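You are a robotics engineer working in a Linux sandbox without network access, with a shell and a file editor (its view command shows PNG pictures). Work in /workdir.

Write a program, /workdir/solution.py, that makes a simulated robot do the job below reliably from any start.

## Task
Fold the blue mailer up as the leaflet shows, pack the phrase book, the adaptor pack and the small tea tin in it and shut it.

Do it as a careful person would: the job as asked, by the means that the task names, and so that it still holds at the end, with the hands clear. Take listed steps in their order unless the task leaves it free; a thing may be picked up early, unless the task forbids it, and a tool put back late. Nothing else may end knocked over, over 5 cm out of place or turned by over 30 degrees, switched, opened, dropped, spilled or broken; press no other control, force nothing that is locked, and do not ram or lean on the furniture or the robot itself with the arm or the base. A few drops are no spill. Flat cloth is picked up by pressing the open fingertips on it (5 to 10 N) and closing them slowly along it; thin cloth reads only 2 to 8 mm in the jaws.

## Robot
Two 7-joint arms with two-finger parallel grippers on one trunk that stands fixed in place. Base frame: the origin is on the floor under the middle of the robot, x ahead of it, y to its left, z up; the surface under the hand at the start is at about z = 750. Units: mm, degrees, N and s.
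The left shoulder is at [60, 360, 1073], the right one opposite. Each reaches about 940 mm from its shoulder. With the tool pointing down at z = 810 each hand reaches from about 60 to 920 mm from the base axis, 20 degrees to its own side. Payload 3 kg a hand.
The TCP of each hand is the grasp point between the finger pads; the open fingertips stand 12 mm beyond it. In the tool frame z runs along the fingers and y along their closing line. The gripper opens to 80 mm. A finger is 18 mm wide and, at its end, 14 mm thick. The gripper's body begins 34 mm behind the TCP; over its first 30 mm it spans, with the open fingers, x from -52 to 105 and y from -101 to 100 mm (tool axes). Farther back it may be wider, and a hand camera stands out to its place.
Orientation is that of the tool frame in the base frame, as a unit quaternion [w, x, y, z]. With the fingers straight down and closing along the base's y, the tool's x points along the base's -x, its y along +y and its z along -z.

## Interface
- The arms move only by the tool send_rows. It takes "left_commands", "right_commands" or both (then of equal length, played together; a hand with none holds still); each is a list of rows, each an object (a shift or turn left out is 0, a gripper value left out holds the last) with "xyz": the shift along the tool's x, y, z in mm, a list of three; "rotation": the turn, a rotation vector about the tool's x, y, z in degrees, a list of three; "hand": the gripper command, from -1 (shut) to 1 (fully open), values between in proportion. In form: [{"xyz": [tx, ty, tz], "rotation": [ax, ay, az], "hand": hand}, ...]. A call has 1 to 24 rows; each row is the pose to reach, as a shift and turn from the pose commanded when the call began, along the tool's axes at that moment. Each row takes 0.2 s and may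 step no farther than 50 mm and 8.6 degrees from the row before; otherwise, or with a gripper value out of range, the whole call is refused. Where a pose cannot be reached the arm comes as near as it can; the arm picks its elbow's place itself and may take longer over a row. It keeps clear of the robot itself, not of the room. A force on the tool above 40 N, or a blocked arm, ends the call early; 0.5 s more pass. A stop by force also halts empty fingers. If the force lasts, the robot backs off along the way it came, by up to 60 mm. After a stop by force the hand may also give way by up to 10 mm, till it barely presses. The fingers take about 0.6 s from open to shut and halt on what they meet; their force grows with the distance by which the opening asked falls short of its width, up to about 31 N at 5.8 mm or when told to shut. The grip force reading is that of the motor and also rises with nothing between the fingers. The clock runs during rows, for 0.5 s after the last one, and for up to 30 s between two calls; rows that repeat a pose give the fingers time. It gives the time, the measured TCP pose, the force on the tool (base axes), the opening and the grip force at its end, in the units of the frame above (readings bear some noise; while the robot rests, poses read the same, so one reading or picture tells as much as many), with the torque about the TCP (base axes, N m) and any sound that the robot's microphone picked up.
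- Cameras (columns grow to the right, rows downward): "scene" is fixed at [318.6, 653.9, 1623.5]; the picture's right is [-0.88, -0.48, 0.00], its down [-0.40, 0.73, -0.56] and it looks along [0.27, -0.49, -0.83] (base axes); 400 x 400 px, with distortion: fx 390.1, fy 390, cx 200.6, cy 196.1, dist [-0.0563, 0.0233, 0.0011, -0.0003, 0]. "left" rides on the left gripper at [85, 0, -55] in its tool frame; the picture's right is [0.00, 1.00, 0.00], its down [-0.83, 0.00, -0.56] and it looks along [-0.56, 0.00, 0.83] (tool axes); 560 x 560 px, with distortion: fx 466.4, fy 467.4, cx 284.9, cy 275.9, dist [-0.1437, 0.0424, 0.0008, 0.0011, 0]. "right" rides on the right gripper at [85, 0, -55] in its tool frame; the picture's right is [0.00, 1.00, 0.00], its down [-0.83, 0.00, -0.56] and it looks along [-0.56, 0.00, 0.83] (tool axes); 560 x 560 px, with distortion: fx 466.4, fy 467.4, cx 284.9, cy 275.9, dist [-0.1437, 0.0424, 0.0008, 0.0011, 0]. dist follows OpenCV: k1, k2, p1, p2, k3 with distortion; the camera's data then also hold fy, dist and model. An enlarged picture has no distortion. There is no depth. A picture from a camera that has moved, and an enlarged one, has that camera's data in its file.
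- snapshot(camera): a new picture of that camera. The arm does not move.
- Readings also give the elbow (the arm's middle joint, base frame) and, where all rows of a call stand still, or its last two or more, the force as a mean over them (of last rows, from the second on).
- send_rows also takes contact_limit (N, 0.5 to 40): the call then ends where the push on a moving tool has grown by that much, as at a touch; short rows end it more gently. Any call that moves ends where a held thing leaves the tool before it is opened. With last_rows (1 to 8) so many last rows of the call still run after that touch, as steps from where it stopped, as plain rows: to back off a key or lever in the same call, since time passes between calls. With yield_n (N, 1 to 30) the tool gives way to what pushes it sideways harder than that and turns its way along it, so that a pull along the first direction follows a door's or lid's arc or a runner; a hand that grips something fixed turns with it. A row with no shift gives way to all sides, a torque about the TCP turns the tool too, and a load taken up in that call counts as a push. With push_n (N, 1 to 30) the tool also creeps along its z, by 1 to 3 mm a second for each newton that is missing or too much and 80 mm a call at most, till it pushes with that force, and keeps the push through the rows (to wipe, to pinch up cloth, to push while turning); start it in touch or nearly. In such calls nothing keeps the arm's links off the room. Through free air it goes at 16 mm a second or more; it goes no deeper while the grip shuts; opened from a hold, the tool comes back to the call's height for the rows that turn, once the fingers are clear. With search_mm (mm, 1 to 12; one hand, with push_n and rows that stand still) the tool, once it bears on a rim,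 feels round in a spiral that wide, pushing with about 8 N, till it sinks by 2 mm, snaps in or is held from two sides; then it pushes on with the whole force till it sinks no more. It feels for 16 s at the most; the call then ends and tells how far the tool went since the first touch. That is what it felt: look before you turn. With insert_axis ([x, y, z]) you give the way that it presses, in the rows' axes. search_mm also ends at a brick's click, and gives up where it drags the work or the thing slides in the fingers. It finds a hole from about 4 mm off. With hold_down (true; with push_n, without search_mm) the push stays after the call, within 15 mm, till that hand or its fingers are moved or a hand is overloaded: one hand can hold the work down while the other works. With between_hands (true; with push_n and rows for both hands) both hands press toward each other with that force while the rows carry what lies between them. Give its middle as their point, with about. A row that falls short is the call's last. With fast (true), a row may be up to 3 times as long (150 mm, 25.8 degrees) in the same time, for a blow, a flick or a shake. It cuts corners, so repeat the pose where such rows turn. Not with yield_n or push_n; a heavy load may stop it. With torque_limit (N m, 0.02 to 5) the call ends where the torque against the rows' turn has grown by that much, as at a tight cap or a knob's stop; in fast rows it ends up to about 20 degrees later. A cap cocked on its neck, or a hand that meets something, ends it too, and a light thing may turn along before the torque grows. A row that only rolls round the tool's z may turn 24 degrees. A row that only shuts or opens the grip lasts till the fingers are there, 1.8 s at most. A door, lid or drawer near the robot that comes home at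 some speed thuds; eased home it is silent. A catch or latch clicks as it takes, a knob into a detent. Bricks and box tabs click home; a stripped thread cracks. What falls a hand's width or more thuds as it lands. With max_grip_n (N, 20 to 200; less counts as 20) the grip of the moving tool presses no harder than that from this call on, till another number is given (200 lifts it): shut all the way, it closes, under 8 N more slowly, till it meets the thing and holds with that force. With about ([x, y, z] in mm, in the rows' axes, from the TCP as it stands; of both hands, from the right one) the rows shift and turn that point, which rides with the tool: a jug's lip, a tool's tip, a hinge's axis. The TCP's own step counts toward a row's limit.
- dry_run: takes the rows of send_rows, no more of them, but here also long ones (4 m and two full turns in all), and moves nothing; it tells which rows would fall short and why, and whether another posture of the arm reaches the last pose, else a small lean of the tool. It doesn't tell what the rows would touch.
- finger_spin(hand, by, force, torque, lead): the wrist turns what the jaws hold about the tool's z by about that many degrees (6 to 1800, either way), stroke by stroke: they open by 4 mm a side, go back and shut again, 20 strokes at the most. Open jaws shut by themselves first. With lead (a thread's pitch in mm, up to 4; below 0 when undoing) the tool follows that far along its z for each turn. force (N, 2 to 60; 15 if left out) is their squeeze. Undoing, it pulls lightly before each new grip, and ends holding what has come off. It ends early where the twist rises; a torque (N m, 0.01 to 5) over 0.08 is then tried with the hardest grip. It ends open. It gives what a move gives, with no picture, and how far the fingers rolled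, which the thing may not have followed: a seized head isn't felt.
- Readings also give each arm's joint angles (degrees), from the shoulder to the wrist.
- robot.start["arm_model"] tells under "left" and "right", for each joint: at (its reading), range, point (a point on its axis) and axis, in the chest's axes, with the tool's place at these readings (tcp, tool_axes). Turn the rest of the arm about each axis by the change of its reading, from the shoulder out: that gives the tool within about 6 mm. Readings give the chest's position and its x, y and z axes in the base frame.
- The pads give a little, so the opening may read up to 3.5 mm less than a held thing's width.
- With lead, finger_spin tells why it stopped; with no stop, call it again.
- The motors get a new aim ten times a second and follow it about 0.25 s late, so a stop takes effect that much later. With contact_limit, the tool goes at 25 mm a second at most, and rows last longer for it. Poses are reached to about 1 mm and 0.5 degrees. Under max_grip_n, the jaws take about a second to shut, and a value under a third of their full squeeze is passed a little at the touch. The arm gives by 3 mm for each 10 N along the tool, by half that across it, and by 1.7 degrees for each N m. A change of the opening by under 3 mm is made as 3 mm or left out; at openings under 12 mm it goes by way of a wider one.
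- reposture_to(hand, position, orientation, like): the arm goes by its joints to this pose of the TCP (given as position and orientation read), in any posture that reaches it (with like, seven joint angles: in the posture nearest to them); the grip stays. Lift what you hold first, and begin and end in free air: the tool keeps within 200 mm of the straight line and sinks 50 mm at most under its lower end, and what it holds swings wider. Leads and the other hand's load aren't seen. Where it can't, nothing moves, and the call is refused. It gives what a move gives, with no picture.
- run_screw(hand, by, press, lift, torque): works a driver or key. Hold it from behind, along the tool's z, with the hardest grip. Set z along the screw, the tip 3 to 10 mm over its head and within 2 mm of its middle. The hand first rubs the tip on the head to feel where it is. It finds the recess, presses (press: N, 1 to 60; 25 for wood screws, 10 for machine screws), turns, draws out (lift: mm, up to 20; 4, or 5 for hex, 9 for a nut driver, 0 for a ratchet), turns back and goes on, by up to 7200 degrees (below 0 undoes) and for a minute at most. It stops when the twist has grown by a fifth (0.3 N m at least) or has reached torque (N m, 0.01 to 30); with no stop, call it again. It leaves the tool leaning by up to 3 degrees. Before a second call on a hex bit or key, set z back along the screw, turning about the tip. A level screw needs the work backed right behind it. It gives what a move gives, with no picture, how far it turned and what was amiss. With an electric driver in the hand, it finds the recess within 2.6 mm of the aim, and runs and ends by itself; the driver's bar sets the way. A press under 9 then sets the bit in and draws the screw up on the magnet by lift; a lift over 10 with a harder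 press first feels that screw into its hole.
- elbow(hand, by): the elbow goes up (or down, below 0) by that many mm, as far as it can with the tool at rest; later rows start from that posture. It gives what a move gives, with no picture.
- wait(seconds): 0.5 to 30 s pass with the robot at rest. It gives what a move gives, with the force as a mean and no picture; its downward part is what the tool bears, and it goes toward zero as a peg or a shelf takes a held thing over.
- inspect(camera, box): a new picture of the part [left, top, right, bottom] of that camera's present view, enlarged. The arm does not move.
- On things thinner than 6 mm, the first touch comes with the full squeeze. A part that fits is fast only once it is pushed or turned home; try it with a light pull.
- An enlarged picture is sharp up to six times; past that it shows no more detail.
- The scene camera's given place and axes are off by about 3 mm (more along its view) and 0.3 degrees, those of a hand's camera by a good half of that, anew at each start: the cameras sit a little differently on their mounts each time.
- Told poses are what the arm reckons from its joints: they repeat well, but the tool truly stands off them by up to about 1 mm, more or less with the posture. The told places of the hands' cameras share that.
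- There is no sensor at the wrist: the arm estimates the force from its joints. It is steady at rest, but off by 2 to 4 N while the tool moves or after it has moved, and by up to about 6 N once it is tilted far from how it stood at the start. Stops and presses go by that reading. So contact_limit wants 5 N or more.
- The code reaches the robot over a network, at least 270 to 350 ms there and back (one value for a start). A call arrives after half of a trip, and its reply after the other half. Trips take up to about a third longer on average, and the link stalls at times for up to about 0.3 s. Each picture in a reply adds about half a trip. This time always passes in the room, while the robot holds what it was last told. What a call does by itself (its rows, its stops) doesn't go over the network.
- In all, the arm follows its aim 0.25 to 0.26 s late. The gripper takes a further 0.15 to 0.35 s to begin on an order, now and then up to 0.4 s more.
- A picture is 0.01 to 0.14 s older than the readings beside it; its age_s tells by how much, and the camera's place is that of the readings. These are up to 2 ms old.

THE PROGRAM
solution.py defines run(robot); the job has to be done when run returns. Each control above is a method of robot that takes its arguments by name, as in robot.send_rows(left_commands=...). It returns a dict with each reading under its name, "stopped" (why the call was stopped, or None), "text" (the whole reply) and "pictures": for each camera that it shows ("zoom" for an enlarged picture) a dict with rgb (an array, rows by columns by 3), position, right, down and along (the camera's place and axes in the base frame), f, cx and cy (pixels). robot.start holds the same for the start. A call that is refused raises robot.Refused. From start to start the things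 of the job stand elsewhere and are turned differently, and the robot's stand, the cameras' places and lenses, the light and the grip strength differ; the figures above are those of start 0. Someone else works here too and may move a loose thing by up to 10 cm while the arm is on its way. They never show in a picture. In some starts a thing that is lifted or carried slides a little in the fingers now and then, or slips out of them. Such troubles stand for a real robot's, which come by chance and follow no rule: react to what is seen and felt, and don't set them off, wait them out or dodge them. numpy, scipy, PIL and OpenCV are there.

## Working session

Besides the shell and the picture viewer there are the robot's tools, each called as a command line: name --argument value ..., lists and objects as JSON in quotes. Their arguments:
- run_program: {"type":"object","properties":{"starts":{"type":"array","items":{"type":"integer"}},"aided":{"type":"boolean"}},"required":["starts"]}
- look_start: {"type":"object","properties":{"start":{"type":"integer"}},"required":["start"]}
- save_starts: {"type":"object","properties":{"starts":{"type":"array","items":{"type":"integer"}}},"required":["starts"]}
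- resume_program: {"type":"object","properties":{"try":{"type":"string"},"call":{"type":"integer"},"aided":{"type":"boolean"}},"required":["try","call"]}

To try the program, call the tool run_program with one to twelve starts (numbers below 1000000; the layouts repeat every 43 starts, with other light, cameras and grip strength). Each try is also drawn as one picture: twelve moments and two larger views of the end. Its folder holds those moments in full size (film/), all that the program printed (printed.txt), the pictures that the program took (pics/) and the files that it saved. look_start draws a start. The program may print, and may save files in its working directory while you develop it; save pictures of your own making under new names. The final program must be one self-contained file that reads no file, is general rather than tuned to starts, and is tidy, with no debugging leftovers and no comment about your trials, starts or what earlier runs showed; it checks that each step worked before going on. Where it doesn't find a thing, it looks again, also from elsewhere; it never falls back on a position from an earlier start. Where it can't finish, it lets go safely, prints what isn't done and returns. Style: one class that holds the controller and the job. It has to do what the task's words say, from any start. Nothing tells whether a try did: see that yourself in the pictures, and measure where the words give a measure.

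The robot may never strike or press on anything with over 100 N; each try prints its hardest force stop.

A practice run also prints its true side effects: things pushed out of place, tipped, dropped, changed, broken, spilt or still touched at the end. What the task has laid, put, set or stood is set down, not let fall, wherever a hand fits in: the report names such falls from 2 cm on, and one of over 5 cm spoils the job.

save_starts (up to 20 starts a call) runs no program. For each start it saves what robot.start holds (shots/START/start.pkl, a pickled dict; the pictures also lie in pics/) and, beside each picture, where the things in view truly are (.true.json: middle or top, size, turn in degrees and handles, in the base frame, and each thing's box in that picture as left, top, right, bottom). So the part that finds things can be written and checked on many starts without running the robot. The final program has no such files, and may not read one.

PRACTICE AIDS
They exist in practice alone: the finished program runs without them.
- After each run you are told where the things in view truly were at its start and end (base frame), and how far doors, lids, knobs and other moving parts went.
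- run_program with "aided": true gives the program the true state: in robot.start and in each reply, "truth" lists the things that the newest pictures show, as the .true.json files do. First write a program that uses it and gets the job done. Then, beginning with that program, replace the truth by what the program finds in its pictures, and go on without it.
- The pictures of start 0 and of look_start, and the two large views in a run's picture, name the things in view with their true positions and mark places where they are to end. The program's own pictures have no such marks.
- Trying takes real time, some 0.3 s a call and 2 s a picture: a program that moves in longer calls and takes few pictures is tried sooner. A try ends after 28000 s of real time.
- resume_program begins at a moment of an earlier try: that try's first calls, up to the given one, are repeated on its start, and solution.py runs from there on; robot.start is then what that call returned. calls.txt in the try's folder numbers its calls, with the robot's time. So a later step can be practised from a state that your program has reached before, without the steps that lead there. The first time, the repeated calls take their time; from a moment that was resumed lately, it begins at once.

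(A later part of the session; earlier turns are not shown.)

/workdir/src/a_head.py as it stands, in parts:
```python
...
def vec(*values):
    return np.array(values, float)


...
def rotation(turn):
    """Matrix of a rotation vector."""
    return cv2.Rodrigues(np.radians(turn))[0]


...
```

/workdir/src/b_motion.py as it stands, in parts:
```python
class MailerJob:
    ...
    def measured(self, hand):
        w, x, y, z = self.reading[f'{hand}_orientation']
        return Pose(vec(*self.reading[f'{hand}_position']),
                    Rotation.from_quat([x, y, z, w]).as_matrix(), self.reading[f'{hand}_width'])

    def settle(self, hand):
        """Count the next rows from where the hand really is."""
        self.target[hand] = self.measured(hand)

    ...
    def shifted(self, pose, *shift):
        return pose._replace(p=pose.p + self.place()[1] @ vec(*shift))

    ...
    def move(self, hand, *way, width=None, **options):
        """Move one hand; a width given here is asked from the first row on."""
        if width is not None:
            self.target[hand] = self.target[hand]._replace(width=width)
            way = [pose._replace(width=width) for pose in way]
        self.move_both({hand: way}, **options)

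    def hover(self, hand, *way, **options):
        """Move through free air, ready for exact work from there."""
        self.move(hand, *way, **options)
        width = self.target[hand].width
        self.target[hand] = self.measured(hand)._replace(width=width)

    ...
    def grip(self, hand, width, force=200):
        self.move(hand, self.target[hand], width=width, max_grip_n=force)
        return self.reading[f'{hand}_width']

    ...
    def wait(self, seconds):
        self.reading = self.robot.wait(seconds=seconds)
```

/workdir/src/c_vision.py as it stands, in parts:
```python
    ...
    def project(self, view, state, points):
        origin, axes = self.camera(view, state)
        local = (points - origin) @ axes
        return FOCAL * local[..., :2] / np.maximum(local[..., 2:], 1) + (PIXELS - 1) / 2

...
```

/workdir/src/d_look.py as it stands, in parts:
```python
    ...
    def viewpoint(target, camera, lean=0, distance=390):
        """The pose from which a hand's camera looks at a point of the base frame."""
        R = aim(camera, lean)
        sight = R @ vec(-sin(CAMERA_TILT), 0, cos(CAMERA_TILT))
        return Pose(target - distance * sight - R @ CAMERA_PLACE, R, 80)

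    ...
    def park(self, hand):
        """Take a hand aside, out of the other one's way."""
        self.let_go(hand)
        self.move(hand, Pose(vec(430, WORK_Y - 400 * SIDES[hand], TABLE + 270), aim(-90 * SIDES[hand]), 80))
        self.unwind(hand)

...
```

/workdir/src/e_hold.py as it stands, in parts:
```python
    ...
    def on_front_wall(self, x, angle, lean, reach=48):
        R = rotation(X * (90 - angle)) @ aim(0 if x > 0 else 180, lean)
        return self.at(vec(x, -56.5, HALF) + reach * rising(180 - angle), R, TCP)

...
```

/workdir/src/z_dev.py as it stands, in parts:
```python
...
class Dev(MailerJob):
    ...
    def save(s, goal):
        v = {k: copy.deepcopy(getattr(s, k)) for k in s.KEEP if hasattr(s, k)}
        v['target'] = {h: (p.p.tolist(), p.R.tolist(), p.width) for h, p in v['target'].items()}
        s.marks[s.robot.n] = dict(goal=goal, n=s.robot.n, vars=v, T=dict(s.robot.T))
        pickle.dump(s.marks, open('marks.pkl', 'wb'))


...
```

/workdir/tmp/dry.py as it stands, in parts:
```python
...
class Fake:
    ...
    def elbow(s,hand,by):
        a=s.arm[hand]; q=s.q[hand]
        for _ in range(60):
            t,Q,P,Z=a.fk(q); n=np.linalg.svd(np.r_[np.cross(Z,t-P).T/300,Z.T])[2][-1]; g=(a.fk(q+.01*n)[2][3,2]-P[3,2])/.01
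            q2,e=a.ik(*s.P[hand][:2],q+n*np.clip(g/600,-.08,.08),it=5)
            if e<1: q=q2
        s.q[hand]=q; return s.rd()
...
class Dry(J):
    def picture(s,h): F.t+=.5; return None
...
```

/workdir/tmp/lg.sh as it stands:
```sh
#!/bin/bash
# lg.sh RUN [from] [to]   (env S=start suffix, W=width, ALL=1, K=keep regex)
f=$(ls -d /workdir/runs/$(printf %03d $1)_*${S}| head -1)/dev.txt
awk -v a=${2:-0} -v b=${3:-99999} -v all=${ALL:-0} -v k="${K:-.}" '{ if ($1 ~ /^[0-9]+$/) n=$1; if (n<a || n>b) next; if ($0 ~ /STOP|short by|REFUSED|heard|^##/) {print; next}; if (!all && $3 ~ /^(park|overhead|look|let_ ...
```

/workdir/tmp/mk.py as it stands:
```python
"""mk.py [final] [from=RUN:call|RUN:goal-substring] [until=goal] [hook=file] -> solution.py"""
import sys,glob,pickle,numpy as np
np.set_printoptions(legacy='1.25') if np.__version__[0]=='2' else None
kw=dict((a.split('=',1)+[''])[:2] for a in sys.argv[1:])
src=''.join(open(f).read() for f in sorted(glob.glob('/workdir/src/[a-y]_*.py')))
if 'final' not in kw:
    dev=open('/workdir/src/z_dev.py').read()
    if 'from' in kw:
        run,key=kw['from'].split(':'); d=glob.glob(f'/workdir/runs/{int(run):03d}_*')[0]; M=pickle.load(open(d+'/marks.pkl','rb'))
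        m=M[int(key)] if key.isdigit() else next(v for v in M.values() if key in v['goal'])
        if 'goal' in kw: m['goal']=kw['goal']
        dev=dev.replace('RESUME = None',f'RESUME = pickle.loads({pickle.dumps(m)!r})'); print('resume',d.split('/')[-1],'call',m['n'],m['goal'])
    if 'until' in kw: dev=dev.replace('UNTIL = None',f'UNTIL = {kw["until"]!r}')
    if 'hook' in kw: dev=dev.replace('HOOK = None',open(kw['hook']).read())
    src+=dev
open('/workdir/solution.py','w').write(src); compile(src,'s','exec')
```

resume_program --try "074_start27" --call 125 --aided true

```text
start 27: the program ran to its end; ended at 396 s after 64 calls; force stops 0; side effects: none; picture: runs/075_start27/film.png
truly, at the start (base frame, mm): blue mailer middle [538.0, -7.0, 751.0], turned -91.0 degrees; phrase book middle [520.0, -345.0, 762.0], turned 121.0 degrees; blue mailer inside top [542.0, -7.0, 753.0], turned -91.0 degrees; adaptor pack middle [604.0, -299.0, 763.0], turned 114.0 degrees; small tea tin middle [676.0, -260.0, 762.0], turned 118.0 degrees; gift tray middle [589.0, -308.0, 754.0], turned 118.0 degrees; blue mailer right inner wall middle [533.0, -194.0, 751.0], turned to 0.0 degrees (shut 90.0, open 0.0); blue mailer left outer wall middle [541.0, 115.0, 751.0], turned to -0.0 degrees (shut 90.0, open 0.0); blue mailer right wall top middle [534.0, -162.0, 751.0], turned to 0.0 degrees (shut 90.0, open 0.0); blue mailer left back ear middle [625.0, 105.0, 751.0], turned to 0.0 degrees (shut 90.0, open 0.0); blue mailer left wall top middle [541.0, 147.0, 751.0], turned to 0.0 degrees (shut 90.0, open 0.0); blue mailer left inner wall middle [542.0, 179.0, 751.0], turned to 0.0 degrees (shut 90.0, open 0.0); blue mailer right front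 ear middle [451.0, -120.0, 751.0], turned to -0.0 degrees (shut 90.0, open 0.0); blue mailer left front ear middle [456.0, 110.0, 751.0], turned to -0.0 degrees (shut 90.0, open 0.0); blue mailer right outer wall middle [535.0, -130.0, 751.0], turned to -0.0 degrees (shut 90.0, open 0.0); blue mailer back wall middle [623.0, -10.0, 751.0], turned to -0.0 degrees (shut 90.0, open 0.0)
truly, at the end (base frame, mm): blue mailer middle [425.0, 186.0, 802.0], turned -94.0 degrees; phrase book middle [520.0, -345.0, 762.0], turned 121.0 degrees; blue mailer inside top [428.0, 186.0, 799.0], turned -94.0 degrees; adaptor pack middle [604.0, -299.0, 763.0], turned 114.0 degrees; small tea tin middle [676.0, -260.0, 762.0], turned 118.0 degrees; blue mailer right inner wall middle [413.0, 0.0, 801.0], turned to 0.2 degrees (shut 90.0, open 0.0); blue mailer right front ear middle [407.0, 72.0, 871.0], turned to -0.4 degrees (shut 90.0, open 0.0); blue mailer right wall top middle [414.0, 31.0, 801.0], turned to 0.3 degrees (shut 90.0, open 0.0); blue mailer left inner wall middle [438.0, 372.0, 802.0], turned to -0.0 degrees (shut 90.0, open 0.0); gift tray middle [589.0, -308.0, 754.0], turned 118.0 degrees; blue mailer right outer wall middle [416.0, 64.0, 801.0], turned to 0.7 degrees (shut 90.0, open 0.0); blue mailer left front ear middle [423.0, 301.0, 872.0], turned to -0.8 degrees (shut 90.0, open 0.0); blue mailer left wall top middle [436.0, 340.0, 802.0], turned to -0.1 degrees (shut 90.0, open 0.0); blue mailer right back ear middle [472.0, 68.0, 758.0], turned to -1.6 degrees (shut 90.0, open 0.0); blue mailer left outer wall middle [434.0, 308.0, 802.0], turned to -0.4 degrees (shut 90.0, open 0.0); blue mailer right lid wing middle [558.0, 73.0, 766.0], turned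 to 0.1 degrees (shut 90.0, open 0.0)
truly, parts that move: blue mailer right inner wall turns from 90 (shut) to 0 (open) degrees: 0 at the start, 0 to 0.2 on the way, 0.2 at the end; blue mailer left outer wall turns from 90 (shut) to 0 (open) degrees: -0 at the start, -0.5 to -0 on the way, -0.4 at the end; blue mailer right wall top turns from 90 (shut) to 0 (open) degrees: 0 at the start, 0 to 0.3 on the way, 0.3 at the end; blue mailer left back ear turns from 90 (shut) to 0 (open) degrees: 0 at the start, -19.1 to 0 on the way, -7.1 at the end; blue mailer left wall top turns from 90 (shut) to 0 (open) degrees: 0 at the start, -0.1 to 0 on the way, -0.1 at the end; blue mailer left inner wall turns from 90 (shut) to 0 (open) degrees: 0 at the start, 0 to 0 on the way, -0 at the end; blue mailer right front ear turns from 90 (shut) to 0 (open) degrees: -0 at the start, -14.3 to 0.1 on the way, -0.4 at the end; blue mailer left front ear turns from 90 (shut) to 0 (open) degrees: -0 at the start, -14.3 to -0 on the way, -0.8 at the end
turn the mailer: the mailer does not show as expected
turn the mailer: the mailer does not show as expected
turn the mailer: the mailer does not show as expected
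turn the mailer: the mailer does not show as expected
Not done: could not turn the mailer, nor do what follows it.
calls 189 time 396.1
```

```bash
cd /workdir; K=FIT tmp/lg.sh 75 | head -70
```

```text
## turn the mailer after call 125 -26,-14,8,143,14,54,-118 28,12,19,115,4,45,-46
 FIT 140 lr share 0.13 6.4,22.6,2.7 fw=66/71 bw=-3/74 tf=-19/-15 lbe=0/-7
 FIT 140 lr share 0.17 10.0,-12.7,-1.5 fw=107/71 bw=10/74 tf=-18/-15 lbe=0/-7
 FIT 140 lr share 0.17 13.6,-11.2,-1.1 fw=106/71 bw=9/74 tf=-19/-15 lbe=0/-7
 FIT 140 lr share 0.20 4.5,-9.8,-1.1 fw=105/71 bw=3/74 l=-1/-15 tf=-37/-15 lbe=0/-7
 FIT 143 lr share 0.10 -4.1,27.5,1.9 fw=62/71 bw=-7/74 lbe=0/-7
 FIT 143 lr share 0.18 28.3,-3.7,-1.0 fw=101/71 bw=3/74 lbe=0/-7
 FIT 143 lr share 0.17 15.4,-4.8,-1.4 fw=102/71 bw=7/74 tf=-20/-15 lbe=0/-7
 FIT 143 lr share 0.23 12.8,0.3,-0.6 fw=95/71 bw=-36/74 l=73/-15 tf=-62/-15 lbe=0/-7
 FIT 146 lr share 0.16 -5.1,12.7,-0.5 fw=88/71 bw=-1/74 tf=-20/-15 lbe=0/-7
 FIT 146 lr share 0.09 23.7,78.1,140.1 fw=68/71 bw=81/74 l=-12/-15 lbe=0/-7
 FIT 146 lr share 0.09 23.2,77.8,139.8 fw=68/71 bw=83/74 l=-12/-15 lbe=0/-7
 FIT 146 lr share 0.22 -5.3,4.7,-1.2 fw=94/71 bw=-12/74 l=9/-15 tf=-36/-15 lbe=0/-7
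 FIT 153 lr share 0.26 -10.1,31.0,-0.5 fw=64/71 bw=-5/74 l=-2/-15 tf=-123/-15 lbe=0/-7
 FIT 153 lr share 0.20 6.3,-10.3,-1.3 fw=105/71 bw=11/74 l=-15/-15 tf=-27/-15 lbe=0/-7
 FIT 153 lr share 0.14 15.2,-6.6,-0.3 fw=98/71 bw=17/74 l=-29/-15 tf=-15/-15 lbe=0/-7
 FIT 153 lr share 0.27 -7.3,29.0,-0.2 fw=66/71 bw=-8/74 l=4/-15 tf=-166/-15 lbe=0/-7
 FIT 156 lr share 0.21 -10.9,37.2,-0.5 fw=59/71 bw=-5/74 l=-6/-15 tf=-53/-15 lbe=0/-7
 FIT 156 lr share 0.17 11.3,-4.7,-1.2 fw=102/71 bw=18/74 l=-29/-15 tf=-20/-15 lbe=0/-7
 FIT 156 lr share 0.17 11.5,-4.1,-1.0 fw=101/71 bw=18/74 l=-29/-15 tf=-22/-15 lbe=0/-7
 FIT 156 lr share 0.21 -10.5,35.9,-0.4 fw=60/71 bw=-7/74 l=-4/-15 tf=-53/-15 lbe=0/-7
 FIT 159 lr share 0.12 -12.4,39.4,0.1 fw=59/71 bw=20/74 l=-42/-15 tf=-29/-15 lbe=0/-7
 FIT 159 lr share 0.16 24.9,2.3,-1.0 fw=98/71 bw=64/74 l=5/-15 tf=-16/-15 lbe=0/-7
 FIT 159 lr share 0.22 -13.3,41.2,-0.5 fw=56/71 bw=20/74 l=-43/-15 tf=-29/-15 lbe=0/-7
 FIT 166 lr share 0.26 -9.5,31.8,-0.6 fw=63/71 bw=-4/74 l=-4/-15 tf=-118/-15 lbe=0/-7
 FIT 166 lr share 0.17 2.5,-11.9,-1.5 fw=107/71 bw=5/74 l=-5/-15 tf=-34/-15 lbe=0/-7
 FIT 166 lr share 0.19 17.0,-6.1,0.5 fw=95/71 bw=15/74 l=-24/-15 tf=-22/-15 lbe=0/-7
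 FIT 166 lr share 0.27 -7.8,30.0,-0.3 fw=65/71 bw=-7/74 l=2/-15 tf=-164/-15 lbe=0/-7
 FIT 169 lr share 0.25 -11.2,37.9,-0.5 fw=59/71 bw=-7/74 l=-4/-15 tf=-67/-15 lbe=0/-7
 FIT 169 lr share 0.23 13.3,-2.4,-0.9 fw=101/71 bw=18/74 l=-31/-15 tf=-20/-15 lbe=0/-7
 FIT 169 lr share 0.26 -10.6,36.6,-0.3 fw=60/71 bw=-8/74 l=-2/-15 tf=-138/-15 lbe=0/-7
 FIT 172 lr share 0.23 -12.3,41.2,-0.5 fw=56/71 bw=1/74 l=-19/-15 tf=-47/-15 lbe=0/-7
 FIT 172 lr share 0.10 19.2,76.5,145.0 fw=46/71 bw=8/74 l=-84/-15 tf=11/-15 lbe=0/-7
 FIT 172 lr share 0.22 18.7,4.4,-0.6 fw=95/71 bw=11/74 l=-23/-15 tf=-28/-15 lbe=0/-7
 FIT 172 lr share 0.22 -13.1,40.7,-0.6 fw=56/71 bw=-3/74 l=-14/-15 tf=-47/-15 lbe=0/-7
 FIT 179 lr share 0.26 -12.6,31.7,-0.6 fw=63/71 bw=11/74 l=-24/-15 tf=-121/-15 lbe=0/-7
 FIT 179 lr share 0.17 7.6,-11.2,-1.5 fw=106/71 bw=16/74 l=-25/-15 tf=-18/-15 lbe=0/-7
 FIT 179 lr share 0.20 14.7,-8.8,-0.5 fw=105/71 bw=16/74 l=-26/-15 tf=-15/-15 lbe=0/-7
 FIT 179 lr share 0.27 -15.0,31.3,-0.5 fw=64/71 bw=14/74 l=-28/-15 tf=-166/-15 lbe=0/-7
 FIT 182 lr share 0.14 -11.4,37.4,-0.4 fw=59/71 bw=-6/74 l=-6/-15 tf=-39/-15 lbe=0/-7
 FIT 182 lr share 0.21 13.4,-3.8,-1.1 fw=102/71 bw=17/74 l=-30/-15 tf=-19/-15 lbe=0/-7
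 FIT 182 lr share 0.20 -10.2,36.6,-0.5 fw=59/71 bw=-8/74 l=-3/-15 tf=-39/-15 lbe=0/-7
 FIT 185 lr share 0.15 -12.5,37.8,0.3 fw=60/71 bw=-5/74 l=-9/-15 tf=-18/-15 lbe=0/-7
 FIT 185 lr share 0.17 18.6,3.5,-0.9 fw=97/71 bw=8/74 l=-3/-15 tf=-54/-15 lbe=0/-7
 FIT 185 lr share 0.27 9.7,3.4,-0.8 fw=98/71 bw=49/74 l=-72/-15 tf=8/-15 lbe=0/-7
 FIT 185 lr share 0.21 -12.7,39.3,-0.3 fw=58/71 bw=-6/74 l=-9/-15 tf=-18/-15 lbe=0/-7
```

```bash
cd /workdir; ALL=1 tmp/lg.sh 75 126 138 | grep -v FIT; python - <<'E'
import cv2,glob,numpy as np
fs=sorted(glob.glob('runs/075_start27/film/*.png')); print(fs[:3],cv2.imread(fs[0]).shape)
import pickle
ims=[pickle.load(open(f'runs/075_start27/pic{n}.pkl','rb'))['pic']['rgb'] for n in (139,140)]
cv2.imwrite('tmp/o.png',cv2.resize(np.hstack(ims),None,fx=.7,fy=.7,interpolation=cv2.INTER_AREA)[...,::-1])
E
```

```text
126 293s park:517<turn_round:705 L4 e1,1,0 F-1,1,1 w79.6 g0 | 1,-1,0,0,0 fw=85 bw=82 l=-15 tf=-15 rbe=-7
127 296s clamp:673<turn_round:706 R11 e0,1,-1 F0,1,-1 w30.4 g0 | 1,-1,0,0,0 fw=85 bw=82 l=-15 tf=-15 rbe=-7
128 298s clamp:674<turn_round:706 elbow 22,40,29,96,-14,49,-124 > 31,37,19,96,-6,48,-129 | 1,-1,0,0,0 fw=85 bw=82 l=-15 tf=-15 rbe=-7
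129 299s clamp:675<turn_round:706 R2 e0,0,-1 F-1,0,0 w30.4 g0 | 1,-1,0,0,0 fw=85 bw=82 l=-15 rbe=-7
130 300s clamp:677<turn_round:706 R3 e0,1,0 F0,0,0 w30.4 g0 | 1,-1,0,0,0 fw=85 bw=82 l=-15 rbe=-7
131 302s grip:273<pinch:278 R1 e0,1,1 F-1,0,3 w2.8 g29 | -2,0,4,1,2 fw=85 bw=80 l=-15 rbe=-7 row=2
132 303s clamp:681<turn_round:706 R4 e0,1,5 F-1,-2,9 w2.8 g29 | -1,1,4,1,2 fw=88 bw=80 l=-15 rbe=-7 row=2
133 305s turn_round:712 R2 e-1,1,2 F1,1,4 w2.8 g29 | -9,-1,4,89,2 fw=88 bw=80 l=-15 rbe=-7 row=2
134 310s turn_round:713 R23 e0,1,2 F0,2,4 w2.8 g29 | -2,1,5,1,3 fw=87 bw=80 l=-15 rbe=-7 row=3
135 311s let_go:600<turn_round:714 R1 e0,0,0 F0,0,0 w2.8 g29 | -2,1,4,1,2 fw=88 bw=80 l=-15 rbe=-7 row=2
136 313s grip:273<let_go:602 R1 e-1,1,0 F-1,0,0 w24.8 g0 | -3,11,6,1,3 fw=89 bw=80 l=-15 rbe=-7 row=3
137 314s let_go:603<turn_round:714 R4 e0,0,0 F0,1,-2 w24.8 g0 | 4,-46,46,-7,53 fw=79 bw=74 l=-15 rbe=-2
138 317s look:524<turn_round:716 L6 e-1,-1,-1 F-1,1,-1 w79.6 g0 R6 e1,0,0 F-1,0,-2 w80.0 g0 | 24,-47,51,-4,60 fw=71 rbe=-2
['runs/075_start27/film/00_107s.png', 'runs/075_start27/film/01_119s.png', 'runs/075_start27/film/02_136s.png'] (400, 640, 3)
```

View /workdir/tmp/o.png

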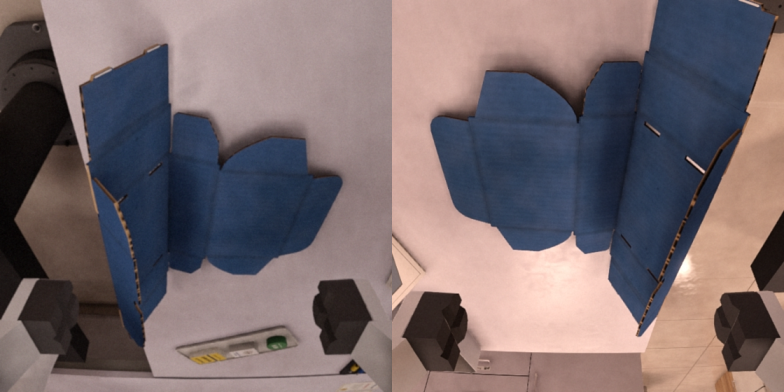

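```bash
cd /workdir; cat > tmp/h1.py <<'E'
def HOOK(j):
    from PIL import Image
    def zoom(name):
        p, R, _ = j.measured('right'); v = j.picture('left'); c = j.project(v, j.state, p); c = (c - 299.5) * 466 / 450 + (283, 277)
        r = j.robot.r.inspect(camera='left', box=[int(c[0] - 45), int(c[1] - 45), int(c[0] + 45), int(c[1] + 45)]); j.robot.n += 1
        Image.fromarray(r['pictures']['zoom']['rgb']).save(name + '.png')
    j.park('left'); a = j.state['front']
    j.move('right', j.on_front_wall(45, a, 5, 130), width=30)
    j.reading = j.robot.elbow(hand='right', by=300)
    j.hover('right', j.on_front_wall(45, a, 5, 80)); j.move('right', j.on_front_wall(45, a, 5), step=12)
    j.hover('left', j.viewpoint(j.measured('right').p, 165, 40, 230)); zoom('z0')
    j.grip('right', 8); zoom('z1'); j.grip('right', 0); zoom('z2'); j.grip('right', 25); zoom('z3')
E
python tmp/mk.py from=74:125 hook=tmp/h1.py
```

```text
resume 074_start27 call 125 turn the mailer
```

resume_program --try "074_start27" --call 125 --aided true

```text
start 27: the program ran to its end; ended at 315 s after 17 calls; force stops 0; side effects: gift box front is still touched; gift box left dust is still touched; picture: runs/076_start27/film.png
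truly, at the start (base frame, mm): blue mailer middle [538.0, -7.0, 751.0], turned -91.0 degrees; phrase book middle [520.0, -345.0, 762.0], turned 121.0 degrees; blue mailer inside top [542.0, -7.0, 753.0], turned -91.0 degrees; adaptor pack middle [604.0, -299.0, 763.0], turned 114.0 degrees; small tea tin middle [676.0, -260.0, 762.0], turned 118.0 degrees; gift tray middle [589.0, -308.0, 754.0], turned 118.0 degrees; blue mailer right inner wall middle [533.0, -194.0, 751.0], turned to 0.0 degrees (shut 90.0, open 0.0); blue mailer left outer wall middle [541.0, 115.0, 751.0], turned to -0.0 degrees (shut 90.0, open 0.0); blue mailer right wall top middle [534.0, -162.0, 751.0], turned to 0.0 degrees (shut 90.0, open 0.0); blue mailer left back ear middle [625.0, 105.0, 751.0], turned to 0.0 degrees (shut 90.0, open 0.0); blue mailer left wall top middle [541.0, 147.0, 751.0], turned to 0.0 degrees (shut 90.0, open 0.0); blue mailer left inner wall middle [542.0, 179.0, 751.0], turned to 0.0 degrees (shut 90.0, open 0.0); blue mailer right front ear middle [451.0, -120.0, 751.0], turned to -0.0 degrees (shut 90.0, open 0.0); blue mailer left front ear middle [456.0, 110.0, 751.0], turned to -0.0 degrees (shut 90.0, open 0.0); blue mailer right outer wall middle [535.0, -130.0, 751.0], turned to -0.0 degrees (shut 90.0, open 0.0); blue mailer back wall middle [623.0, -10.0, 751.0], turned to -0.0 degrees (shut 90.0, open 0.0)
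truly, at the end (base frame, mm): blue mailer middle [517.0, 218.0, 753.0], turned 22.0 degrees; phrase book middle [520.0, -345.0, 762.0], turned 121.0 degrees; blue mailer inside top [516.0, 221.0, 755.0], turned 22.0 degrees; adaptor pack middle [604.0, -299.0, 763.0], turned 114.0 degrees; small tea tin middle [676.0, -260.0, 762.0], turned 118.0 degrees; blue mailer left lid wing middle [408.0, 214.0, 865.0], turned to 1.6 degrees (shut 90.0, open 0.0); blue mailer front wall middle [539.0, 162.0, 780.0], turned to 84.3 degrees (shut 90.0, open 0.0); blue mailer left front ear middle [433.0, 119.0, 779.0], turned to -0.8 degrees (shut 90.0, open 0.0); blue mailer left back ear middle [392.0, 222.0, 782.0], turned to -7.4 degrees (shut 90.0, open 0.0); blue mailer back wall middle [500.0, 261.0, 782.0], turned to 108.9 degrees (shut 90.0, open 0.0); blue mailer lid middle [503.0, 252.0, 864.0], turned to -21.7 degrees (shut 90.0, open 0.0); blue mailer left outer wall middle [403.0, 172.0, 753.0], turned to 0.5 degrees (shut 90.0, open 0.0); blue mailer left wall top middle [373.0, 160.0, 754.0], turned to -0.0 degrees (shut 90.0, open 0.0); blue mailer left inner wall middle [344.0, 149.0, 754.0], turned to 0.0 degrees (shut 90.0, open 0.0); blue mailer right front ear middle [646.0, 204.0, 779.0], turned to -0.8 degrees (shut 90.0, open 0.0); blue mailer tuck flap middle [500.0, 260.0, 943.0], turned to -14.9 degrees (shut 90.0, open 0.0)
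truly, parts that move: blue mailer right inner wall turns from 90 (shut) to 0 (open) degrees: 0 at the start, 0 to 0 on the way, 0 at the end; blue mailer left outer wall turns from 90 (shut) to 0 (open) degrees: -0 at the start, -0 to 0.6 on the way, 0.5 at the end; blue mailer right wall top turns from 90 (shut) to 0 (open) degrees: 0 at the start, 0 to 0 on the way, 0 at the end; blue mailer left back ear turns from 90 (shut) to 0 (open) degrees: 0 at the start, -7.5 to 0 on the way, -7.4 at the end; blue mailer left wall top turns from 90 (shut) to 0 (open) degrees: 0 at the start, 0 to 0 on the way, -0 at the end; blue mailer left inner wall turns from 90 (shut) to 0 (open) degrees: 0 at the start, 0 to 0 on the way, 0 at the end; blue mailer right front ear turns from 90 (shut) to 0 (open) degrees: -0 at the start, -0.8 to -0 on the way, -0.8 at the end; blue mailer left front ear turns from 90 (shut) to 0 (open) degrees: -0 at the start, -0.8 to -0 on the way, -0.8 at the end
calls 142 time 313.5
```

```bash
cd /workdir; ALL=1 tmp/lg.sh 76 128 | grep -v FIT; python - <<'E'
import cv2,glob,numpy as np
ims=[cv2.resize(cv2.imread(f),(330,330)) for f in sorted(glob.glob('runs/076_start27/z?.png'))]
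if ims: cv2.imwrite('tmp/o.png',np.uint8(255*(np.hstack(ims)/255)**.6))
E
```

```text
128 298s HOOK:1213 elbow 22,40,29,96,-15,49,-124 > 30,38,19,96,-6,48,-128 | 1,-1,0,0,0 fw=85 bw=82 l=-15 tf=-15 rbe=-7
129 299s HOOK:1214 R2 e-1,0,-1 F-1,0,0 w30.4 g0 | 1,-1,0,0,0 fw=85 bw=82 l=-15 rbe=-7
130 300s HOOK:1214 R3 e0,0,0 F0,0,0 w30.4 g0 | 1,-1,0,0,0 fw=85 bw=82 l=-15 rbe=-7
131 305s HOOK:1215 L12 e0,0,-1 F-1,1,0 w79.6 g1 | 34,-9,1,37,0 fw=96 bw=105 l=-28 tf=-15 lbe=-8
134 308s grip:273<HOOK:1216 R1 e1,0,0 F1,-1,0 w10.4 g10 | 43,6,3,23,2 fw=86 bw=112 l=-24 tf=-15 lbe=-7
137 311s grip:273<HOOK:1216 R1 e1,0,0 F-1,-2,-1 w9.8 g25 | 44,5,3,22,2 fw=86 bw=112 l=-23 tf=-15 lbe=-7
140 314s grip:273<HOOK:1216 R1 e1,1,0 F0,0,-1 w24.8 g0 | 45,1,2,24,2 fw=84 bw=109 l=-22 tf=-15 lbe=-7 llw=2
```

View /workdir/tmp/o.png

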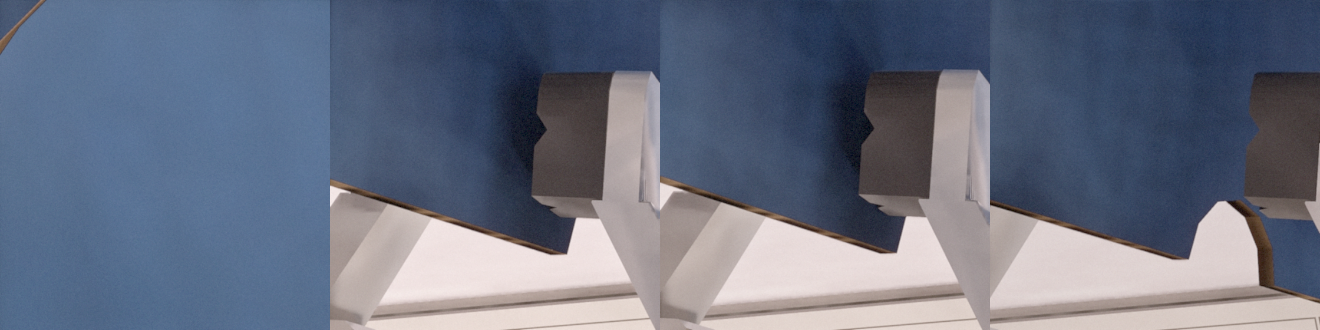

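```bash
cd /workdir; cat > tmp/h1.py <<'E'
def HOOK(j):
    j.park('left'); a = j.state['front']; T = j.robot.T
    j.move('right', j.on_front_wall(45, a, 5, 130), width=30)
    j.reading = j.robot.elbow(hand='right', by=300)
    j.hover('right', j.on_front_wall(45, a, 5, 80))
    for rep in range(2):
      for lean, reach, force in ((5, 48, 200), (5, 48, 20), (5, 43, 200), (5, 52, 200), (15, 48, 200), (0, 48, 200), (5, 58, 200)):
        j.state.update(x=T['x'], y=T['y'], yaw=T['yaw'], front=T['front'])
        j.move('right', j.on_front_wall(45, T['front'], lean, reach), step=12)
        g = lambda: '%.0f,%.0f,%.0f t%.0f fw%.0f w%.1f' % (*(rotation(Z * T['yaw']).T @ vec(T['x'] - j.state['x'], T['y'] - j.state['y'], T['z'])), T['tilt'], T['front'], j.reading['right_width'])
        j.grip('right', 0, force); a = g(); j.grip('right', 26); print(lean, reach, force, '|', a, '|', g())
        if T['z'] > 2:
            j.grip('right', 60); j.wait(1); print('   wide', g()); j.grip('right', 30)
E
python tmp/mk.py from=74:125 hook=tmp/h1.py
```

```text
resume 074_start27 call 125 turn the mailer
```

resume_program --try "074_start27" --call 125 --aided true

```text
start 27: the program ran to its end; ended at 360 s after 46 calls; force stops 0; side effects: none; picture: runs/077_start27/film.png
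truly, at the start (base frame, mm): blue mailer middle [538.0, -7.0, 751.0], turned -91.0 degrees; phrase book middle [520.0, -345.0, 762.0], turned 121.0 degrees; blue mailer inside top [542.0, -7.0, 753.0], turned -91.0 degrees; adaptor pack middle [604.0, -299.0, 763.0], turned 114.0 degrees; small tea tin middle [676.0, -260.0, 762.0], turned 118.0 degrees; gift tray middle [589.0, -308.0, 754.0], turned 118.0 degrees; blue mailer right inner wall middle [533.0, -194.0, 751.0], turned to 0.0 degrees (shut 90.0, open 0.0); blue mailer left outer wall middle [541.0, 115.0, 751.0], turned to -0.0 degrees (shut 90.0, open 0.0); blue mailer right wall top middle [534.0, -162.0, 751.0], turned to 0.0 degrees (shut 90.0, open 0.0); blue mailer left back ear middle [625.0, 105.0, 751.0], turned to 0.0 degrees (shut 90.0, open 0.0); blue mailer left wall top middle [541.0, 147.0, 751.0], turned to 0.0 degrees (shut 90.0, open 0.0); blue mailer left inner wall middle [542.0, 179.0, 751.0], turned to 0.0 degrees (shut 90.0, open 0.0); blue mailer right front ear middle [451.0, -120.0, 751.0], turned to -0.0 degrees (shut 90.0, open 0.0); blue mailer left front ear middle [456.0, 110.0, 751.0], turned to -0.0 degrees (shut 90.0, open 0.0); blue mailer right outer wall middle [535.0, -130.0, 751.0], turned to -0.0 degrees (shut 90.0, open 0.0); blue mailer back wall middle [623.0, -10.0, 751.0], turned to -0.0 degrees (shut 90.0, open 0.0)
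truly, at the end (base frame, mm): blue mailer middle [473.0, 217.0, 751.0], turned -2.0 degrees; phrase book middle [520.0, -345.0, 762.0], turned 121.0 degrees; blue mailer inside top [473.0, 221.0, 753.0], turned -2.0 degrees; adaptor pack middle [604.0, -299.0, 763.0], turned 114.0 degrees; small tea tin middle [676.0, -260.0, 762.0], turned 118.0 degrees; blue mailer front wall middle [471.0, 157.0, 780.0], turned to 82.4 degrees (shut 90.0, open 0.0); blue mailer right front ear middle [585.0, 152.0, 779.0], turned to -0.8 degrees (shut 90.0, open 0.0); blue mailer right outer wall middle [595.0, 212.0, 752.0], turned to 0.3 degrees (shut 90.0, open 0.0); blue mailer back wall middle [475.0, 279.0, 780.0], turned to 78.7 degrees (shut 90.0, open 0.0); blue mailer right wall top middle [628.0, 211.0, 752.0], turned to 0.0 degrees (shut 90.0, open 0.0); blue mailer right back ear middle [590.0, 278.0, 778.0], turned to -7.1 degrees (shut 90.0, open 0.0); blue mailer right inner wall middle [659.0, 210.0, 752.0], turned to 0.0 degrees (shut 90.0, open 0.0); blue mailer lid middle [476.0, 309.0, 858.0], turned to -14.9 degrees (shut 90.0, open 0.0); blue mailer right lid wing middle [579.0, 306.0, 858.0], turned to 0.1 degrees (shut 90.0, open 0.0); blue mailer left outer wall middle [350.0, 221.0, 752.0], turned to 0.0 degrees (shut 90.0, open 0.0); blue mailer left back ear middle [361.0, 286.0, 778.0], turned to -7.1 degrees (shut 90.0, open 0.0)
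truly, parts that move: blue mailer right inner wall turns from 90 (shut) to 0 (open) degrees: 0 at the start, 0 to 0 on the way, 0 at the end; blue mailer left outer wall turns from 90 (shut) to 0 (open) degrees: -0 at the start, -0 to -0 on the way, 0 at the end; blue mailer right wall top turns from 90 (shut) to 0 (open) degrees: 0 at the start, 0 to 0 on the way, 0 at the end; blue mailer left back ear turns from 90 (shut) to 0 (open) degrees: 0 at the start, -7.1 to 0 on the way, -7.1 at the end; blue mailer left wall top turns from 90 (shut) to 0 (open) degrees: 0 at the start, 0 to 0 on the way, 0 at the end; blue mailer left inner wall turns from 90 (shut) to 0 (open) degrees: 0 at the start, 0 to 0 on the way, 0 at the end; blue mailer right front ear turns from 90 (shut) to 0 (open) degrees: -0 at the start, -0.8 to -0 on the way, -0.8 at the end; blue mailer left front ear turns from 90 (shut) to 0 (open) degrees: -0 at the start, -0.8 to -0 on the way, -0.8 at the end
5 48 200 | 0,0,1 t0 fw85 w2.8 | -0,1,0 t0 fw85 w25.8
5 48 20 | 0,0,1 t0 fw84 w2.8 | 0,0,0 t0 fw84 w25.8
5 43 200 | 0,0,1 t0 fw84 w2.8 | 0,0,1 t0 fw84 w25.8
5 52 200 | 0,0,1 t0 fw84 w2.8 | 0,0,0 t0 fw84 w25.8
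15 48 200 | 0,0,1 t0 fw84 w2.8 | 0,0,0 t0 fw84 w25.8
0 48 200 | 0,0,1 t0 fw83 w2.8 | 0,0,0 t0 fw83 w25.8
5 58 200 | 0,0,1 t0 fw83 w2.6 | 0,0,0 t0 fw83 w25.6
5 48 200 | 0,-1,1 t0 fw84 w2.8 | 0,-1,1 t0 fw83 w25.8
5 48 20 | 0,0,1 t0 fw83 w2.8 | 0,0,0 t0 fw83 w25.8
5 43 200 | 0,0,1 t0 fw83 w2.8 | 0,0,1 t0 fw83 w25.8
5 52 200 | 0,0,1 t0 fw83 w2.8 | 0,0,1 t0 fw83 w25.8
15 48 200 | 0,0,1 t0 fw83 w2.8 | 0,0,0 t0 fw83 w25.8
0 48 200 | 0,0,1 t0 fw82 w2.8 | 0,0,0 t0 fw82 w25.8
5 58 200 | 0,0,0 t0 fw82 w2.6 | 0,0,0 t0 fw82 w25.6
calls 171 time 359.3
```

```bash
cd /workdir; cat > tmp/h1.py <<'E'
def HOOK(j):
    j.park('left'); a = j.state['front']; T = j.robot.T
    j.move('right', j.on_front_wall(45, a, 5, 130), width=30)
    j.reading = j.robot.elbow(hand='right', by=300)
    j.hover('right', j.on_front_wall(45, a, 5, 80)); bad = 0
    for i, dy in enumerate([None] + [1.5, -1.5, 2.5, -2.5, 1, -1, 4, -4] * 4):
        if dy: j.state.update(x=T['x'], y=T['y'] + dy, yaw=T['yaw'], front=T['front'] + (0, 2, -2, 4)[(i - 1) // 8])
        j.move('right', j.on_front_wall(45, j.state['front'], 5, 48), step=12)
        g = lambda: '%.0f,%.0f,%.0f t%.0f fw%.0f w%.1f' % (*(rotation(Z * T['yaw']).T @ vec(T['x'] - j.state['x'], T['y'] - j.state['y'], T['z'])), T['tilt'], T['front'], j.reading['right_width'])
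        j.grip('right', 0); a = g(); z = T['z']; j.grip('right', 30)
        if z > 1 or T['z'] > 1 or i == 32:
            print(i, dy, '|', a, '|', g())
        if T['z'] > 2:
            j.grip('right', 60); j.wait(1); print('   wide', g()); break
E
python tmp/mk.py from=74:125 hook=tmp/h1.py; sed -n 125,132p runs/075_start27/calls.txt | tr '\n' ';'; python - <<'E'
import pickle,numpy as np
for run in ('075','077'):
  for t in pickle.load(open(f'/workdir/runs/{run}_start27/track.pkl','rb')):
    if t['n'] in (130,131,136): r=t['reading']; print(run,t['n'],r['right_position'],r['right_orientation'],r['right_moment'],{k:t['T'][k] for k in ('x','y','z','yaw','front')})
E
```

```text
resume 074_start27 call 125 turn the mailer
125 291.2 s snapshot;126 293.1 s send_rows;127 296.2 s send_rows;128 297.6 s elbow;129 298.9 s send_rows;130 300.3 s send_rows;131 301.8 s send_rows;132 303.4 s send_rows;075 130 [514.1, 156.5, 799.0] [-0.044, 0.998, -0.014, -0.042] [-0.03, -0.03, 0.4] {'x': 473.0, 'y': 217.0, 'z': 0.0, 'yaw': -2.0, 'front': 85.1}
075 131 [514.5, 156.4, 800.5] [-0.045, 0.998, -0.018, -0.039] [-0.23, -0.14, 0.2] {'x': 470.0, 'y': 218.0, 'z': 4.0, 'yaw': -1.0, 'front': 85.4}
075 136 [415.7, 165.7, 800.9] [-0.038, 0.707, -0.706, -0.009] [-0.25, -0.05, 0.27] {'x': 483.0, 'y': 213.0, 'z': 6.0, 'yaw': -89.0, 'front': 88.6}
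077 130 [515.4, 154.7, 799.7] [-0.044, 0.998, -0.014, -0.042] [-0.05, -0.03, 0.41] {'x': 473.0, 'y': 217.0, 'z': 0.0, 'yaw': -2.0, 'front': 85.1}
077 131 [515.4, 154.7, 799.5] [-0.043, 0.998, -0.014, -0.042] [-0.06, -0.08, 0.36] {'x': 473.0, 'y': 217.0, 'z': 1.0, 'yaw': -2.0, 'front': 85.2}
077 136 [515.6, 156.0, 794.1] [-0.051, 0.998, -0.014, -0.043] [-0.21, 0.12, 0.31] {'x': 473.0, 'y': 218.0, 'z': 0.0, 'yaw': -2.0, 'front': 84.5}
```

resume_program --try "075_start27" --call 125 --aided true

```text
start 27: the program ran to its end; ended at 327 s after 24 calls; force stops 0; side effects: gift box front is still touched; picture: runs/078_start27/film.png
truly, at the start (base frame, mm): blue mailer middle [538.0, -7.0, 751.0], turned -91.0 degrees; phrase book middle [520.0, -345.0, 762.0], turned 121.0 degrees; blue mailer inside top [542.0, -7.0, 753.0], turned -91.0 degrees; adaptor pack middle [604.0, -299.0, 763.0], turned 114.0 degrees; small tea tin middle [676.0, -260.0, 762.0], turned 118.0 degrees; gift tray middle [589.0, -308.0, 754.0], turned 118.0 degrees; blue mailer right inner wall middle [533.0, -194.0, 751.0], turned to 0.0 degrees (shut 90.0, open 0.0); blue mailer left outer wall middle [541.0, 115.0, 751.0], turned to -0.0 degrees (shut 90.0, open 0.0); blue mailer right wall top middle [534.0, -162.0, 751.0], turned to 0.0 degrees (shut 90.0, open 0.0); blue mailer left back ear middle [625.0, 105.0, 751.0], turned to 0.0 degrees (shut 90.0, open 0.0); blue mailer left wall top middle [541.0, 147.0, 751.0], turned to 0.0 degrees (shut 90.0, open 0.0); blue mailer left inner wall middle [542.0, 179.0, 751.0], turned to 0.0 degrees (shut 90.0, open 0.0); blue mailer right front ear middle [451.0, -120.0, 751.0], turned to -0.0 degrees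 (shut 90.0, open 0.0); blue mailer left front ear middle [456.0, 110.0, 751.0], turned to -0.0 degrees (shut 90.0, open 0.0); blue mailer right outer wall middle [535.0, -130.0, 751.0], turned to -0.0 degrees (shut 90.0, open 0.0); blue mailer back wall middle [623.0, -10.0, 751.0], turned to -0.0 degrees (shut 90.0, open 0.0)
truly, at the end (base frame, mm): blue mailer middle [467.0, 242.0, 758.0], turned 0.0 degrees; phrase book middle [520.0, -345.0, 762.0], turned 121.0 degrees; blue mailer inside top [467.0, 246.0, 759.0], turned 0.0 degrees; adaptor pack middle [604.0, -299.0, 763.0], turned 114.0 degrees; small tea tin middle [676.0, -260.0, 762.0], turned 118.0 degrees; blue mailer front wall middle [469.0, 185.0, 787.0], turned to 88.9 degrees (shut 90.0, open 0.0); blue mailer right front ear middle [583.0, 184.0, 779.0], turned to -1.1 degrees (shut 90.0, open 0.0); blue mailer right outer wall middle [590.0, 242.0, 752.0], turned to 2.6 degrees (shut 90.0, open 0.0); blue mailer right wall top middle [622.0, 242.0, 752.0], turned to 0.6 degrees (shut 90.0, open 0.0); blue mailer back wall middle [469.0, 306.0, 786.0], turned to 75.4 degrees (shut 90.0, open 0.0); blue mailer left front ear middle [354.0, 185.0, 792.0], turned to -0.8 degrees (shut 90.0, open 0.0); blue mailer right back ear middle [583.0, 308.0, 777.0], turned to -7.1 degrees (shut 90.0, open 0.0); blue mailer right inner wall middle [654.0, 242.0, 752.0], turned to 0.2 degrees (shut 90.0, open 0.0); blue mailer left outer wall middle [345.0, 242.0, 765.0], turned to -0.5 degrees (shut 90.0, open 0.0); blue mailer lid middle [474.0, 341.0, 861.0], turned to -15.2 degrees (shut 90.0, open 0.0); blue mailer right lid wing middle [577.0, 341.0, 856.0], turned to 0.1 degrees (shut 90.0, open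 0.0)
truly, parts that move: blue mailer right inner wall turns from 90 (shut) to 0 (open) degrees: 0 at the start, 0 to 0.2 on the way, 0.2 at the end; blue mailer left outer wall turns from 90 (shut) to 0 (open) degrees: -0 at the start, -0.5 to -0 on the way, -0.5 at the end; blue mailer right wall top turns from 90 (shut) to 0 (open) degrees: 0 at the start, 0 to 0.6 on the way, 0.6 at the end; blue mailer left back ear turns from 90 (shut) to 0 (open) degrees: 0 at the start, 0 to 0 on the way, 0 at the end; blue mailer left wall top turns from 90 (shut) to 0 (open) degrees: 0 at the start, 0 to 0 on the way, 0 at the end; blue mailer left inner wall turns from 90 (shut) to 0 (open) degrees: 0 at the start, 0 to 0 on the way, 0 at the end; blue mailer right front ear turns from 90 (shut) to 0 (open) degrees: -0 at the start, -1.1 to -0 on the way, -1.1 at the end; blue mailer left front ear turns from 90 (shut) to 0 (open) degrees: -0 at the start, -0.8 to -0 on the way, -0.8 at the end
0 None | 0,-0,3 t1 fw85 w2.8 | 0,1,1 t0 fw85 w29.8
3 2.5 | -1,-1,2 t1 fw84 w2.8 | -1,-1,1 t0 fw84 w29.8
4 -2.5 | -1,-1,2 t1 fw84 w2.8 | -1,0,1 t0 fw84 w29.8
5 1 | -3,-1,5 t2 fw84 w2.8 | -2,9,5 t3 fw88 w29.8
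   wide -3,22,7 t3 fw89 w59.8
calls 149 time 326.9
```

```bash
cd /workdir; cat > tmp/h1.py <<'E'
def HOOK(j):
    from PIL import Image
    T = j.robot.T; j.settle('right')
    g = lambda: '%.0f,%.0f,%.0f t%.0f fw%.0f w%.1f' % (T['x'], T['y'], T['z'], T['tilt'], T['front'], j.reading['right_width']) + str(np.round(j.reading['right_wrist_force']))
    def zoom(name):
        v = j.picture('right'); Image.fromarray(j.robot.pics['right']['pic']['rgb']).save(name + 'a.png')
        r = j.robot.r.inspect(camera='right', box=[60, 390, 220, 550]); Image.fromarray(r['pictures']['zoom']['rgb']).save(name + 'b.png')
    zoom('z0'); p = j.target['right']
    for dz in (-3, -6, -9, -12, -6, 0, 4):
        j.move('right', j.shifted(p, 0, 0, dz), step=3); print(dz, g())
E
python tmp/mk.py from=74:125 hook=tmp/h1.py
```

```text
resume 074_start27 call 125 turn the mailer
```

resume_program --try "078_start27" --call 23 --aided true

```text
start 27: the program ran to its end; ended at 73 s after 9 calls; force stops 0; side effects: none; picture: runs/079_start27/film.png
truly, at the start (base frame, mm): blue mailer middle [538.0, -7.0, 751.0], turned -91.0 degrees; phrase book middle [520.0, -345.0, 762.0], turned 121.0 degrees; blue mailer inside top [542.0, -7.0, 753.0], turned -91.0 degrees; adaptor pack middle [604.0, -299.0, 763.0], turned 114.0 degrees; small tea tin middle [676.0, -260.0, 762.0], turned 118.0 degrees; gift tray middle [589.0, -308.0, 754.0], turned 118.0 degrees; blue mailer right inner wall middle [533.0, -194.0, 751.0], turned to 0.0 degrees (shut 90.0, open 0.0); blue mailer left outer wall middle [541.0, 115.0, 751.0], turned to -0.0 degrees (shut 90.0, open 0.0); blue mailer right wall top middle [534.0, -162.0, 751.0], turned to 0.0 degrees (shut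 90.0, open 0.0); blue mailer left back ear middle [625.0, 105.0, 751.0], turned to 0.0 degrees (shut 90.0, open 0.0); blue mailer left wall top middle [541.0, 147.0, 751.0], turned to 0.0 degrees (shut 90.0, open 0.0); blue mailer left inner wall middle [542.0, 179.0, 751.0], turned to 0.0 degrees (shut 90.0, open 0.0); blue mailer right front ear middle [451.0, -120.0, 751.0], turned to -0.0 degrees (shut 90.0, open 0.0); blue mailer left front ear middle [456.0, 110.0, 751.0], turned to -0.0 degrees (shut 90.0, open 0.0); blue mailer right outer wall middle [535.0, -130.0, 751.0], turned to -0.0 degrees (shut 90.0, open 0.0); blue mailer back wall middle [623.0, -10.0, 751.0], turned to -0.0 degrees (shut 90.0, open 0.0)
truly, at the end (base frame, mm): blue mailer middle [470.0, 210.0, 752.0], turned -6.0 degrees; phrase book middle [520.0, -345.0, 762.0], turned 121.0 degrees; blue mailer inside top [470.0, 214.0, 753.0], turned -6.0 degrees; adaptor pack middle [604.0, -299.0, 763.0], turned 114.0 degrees; small tea tin middle [676.0, -260.0, 762.0], turned 118.0 degrees; blue mailer right front ear middle [574.0, 114.0, 752.0], turned to 0.1 degrees (shut 90.0, open 0.0); blue mailer left back ear middle [365.0, 307.0, 752.0], turned to 0.0 degrees (shut 90.0, open 0.0); blue mailer left lid wing middle [386.0, 391.0, 752.0], turned to 0.1 degrees (shut 90.0, open 0.0); blue mailer back wall middle [480.0, 295.0, 752.0], turned to -0.0 degrees (shut 90.0, open 0.0); blue mailer front wall middle [460.0, 125.0, 752.0], turned to -0.0 degrees (shut 90.0, open 0.0); blue mailer lid middle [489.0, 378.0, 752.0], turned to 0.0 degrees (shut 90.0, open 0.0); blue mailer right outer wall middle [592.0, 196.0, 752.0], turned to 0.0 degrees (shut 90.0, open 0.0); blue mailer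 left outer wall middle [348.0, 224.0, 752.0], turned to -0.0 degrees (shut 90.0, open 0.0); blue mailer right wall top middle [624.0, 193.0, 752.0], turned to 0.0 degrees (shut 90.0, open 0.0); blue mailer left wall top middle [316.0, 228.0, 752.0], turned to -0.0 degrees (shut 90.0, open 0.0); blue mailer right inner wall middle [655.0, 189.0, 752.0], turned to 0.0 degrees (shut 90.0, open 0.0)
truly, parts that move: blue mailer right inner wall turns from 90 (shut) to 0 (open) degrees: 0 at the start, 0 to 0 on the way, 0 at the end; blue mailer left outer wall turns from 90 (shut) to 0 (open) degrees: -0 at the start, -0 to -0 on the way, -0 at the end; blue mailer right wall top turns from 90 (shut) to 0 (open) degrees: 0 at the start, 0 to 0 on the way, 0 at the end; blue mailer left back ear turns from 90 (shut) to 0 (open) degrees: 0 at the start, 0 to 0 on the way, 0 at the end; blue mailer left wall top turns from 90 (shut) to 0 (open) degrees: 0 at the start, 0 to 0 on the way, -0 at the end; blue mailer left inner wall turns from 90 (shut) to 0 (open) degrees: 0 at the start, 0 to 0 on the way, 0 at the end; blue mailer right front ear turns from 90 (shut) to 0 (open) degrees: -0 at the start, -0 to 0.1 on the way, 0.1 at the end; blue mailer left front ear turns from 90 (shut) to 0 (open) degrees: -0 at the start, -0 to -0 on the way, 0 at the end
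-3 470,210,1 t0 fw-0 w30.2[-0.  2.  0.]
-6 470,210,1 t0 fw-0 w30.2[-0.  1.  1.]
-9 470,210,1 t0 fw-0 w30.2[1. 2. 1.]
-12 470,210,1 t0 fw-0 w30.2[-0.  1.  1.]
-6 470,210,1 t0 fw-0 w30.2[-1.  0. -1.]
0 470,210,1 t0 fw-0 w30.2[ 0.  1. -0.]
4 470,210,1 t0 fw-0 w30.2[ 0.  0. -1.]
calls 133 time 73.2
```

```bash
cd /workdir; tail -3 runs/078_start27/calls.txt; head -2 runs/078_start27/calls.txt
```

```text
147 323.5 s send_rows
148 325.0 s send_rows
149 326.9 s wait
1 3.1 s send_rows
2 5.1 s send_rows
```

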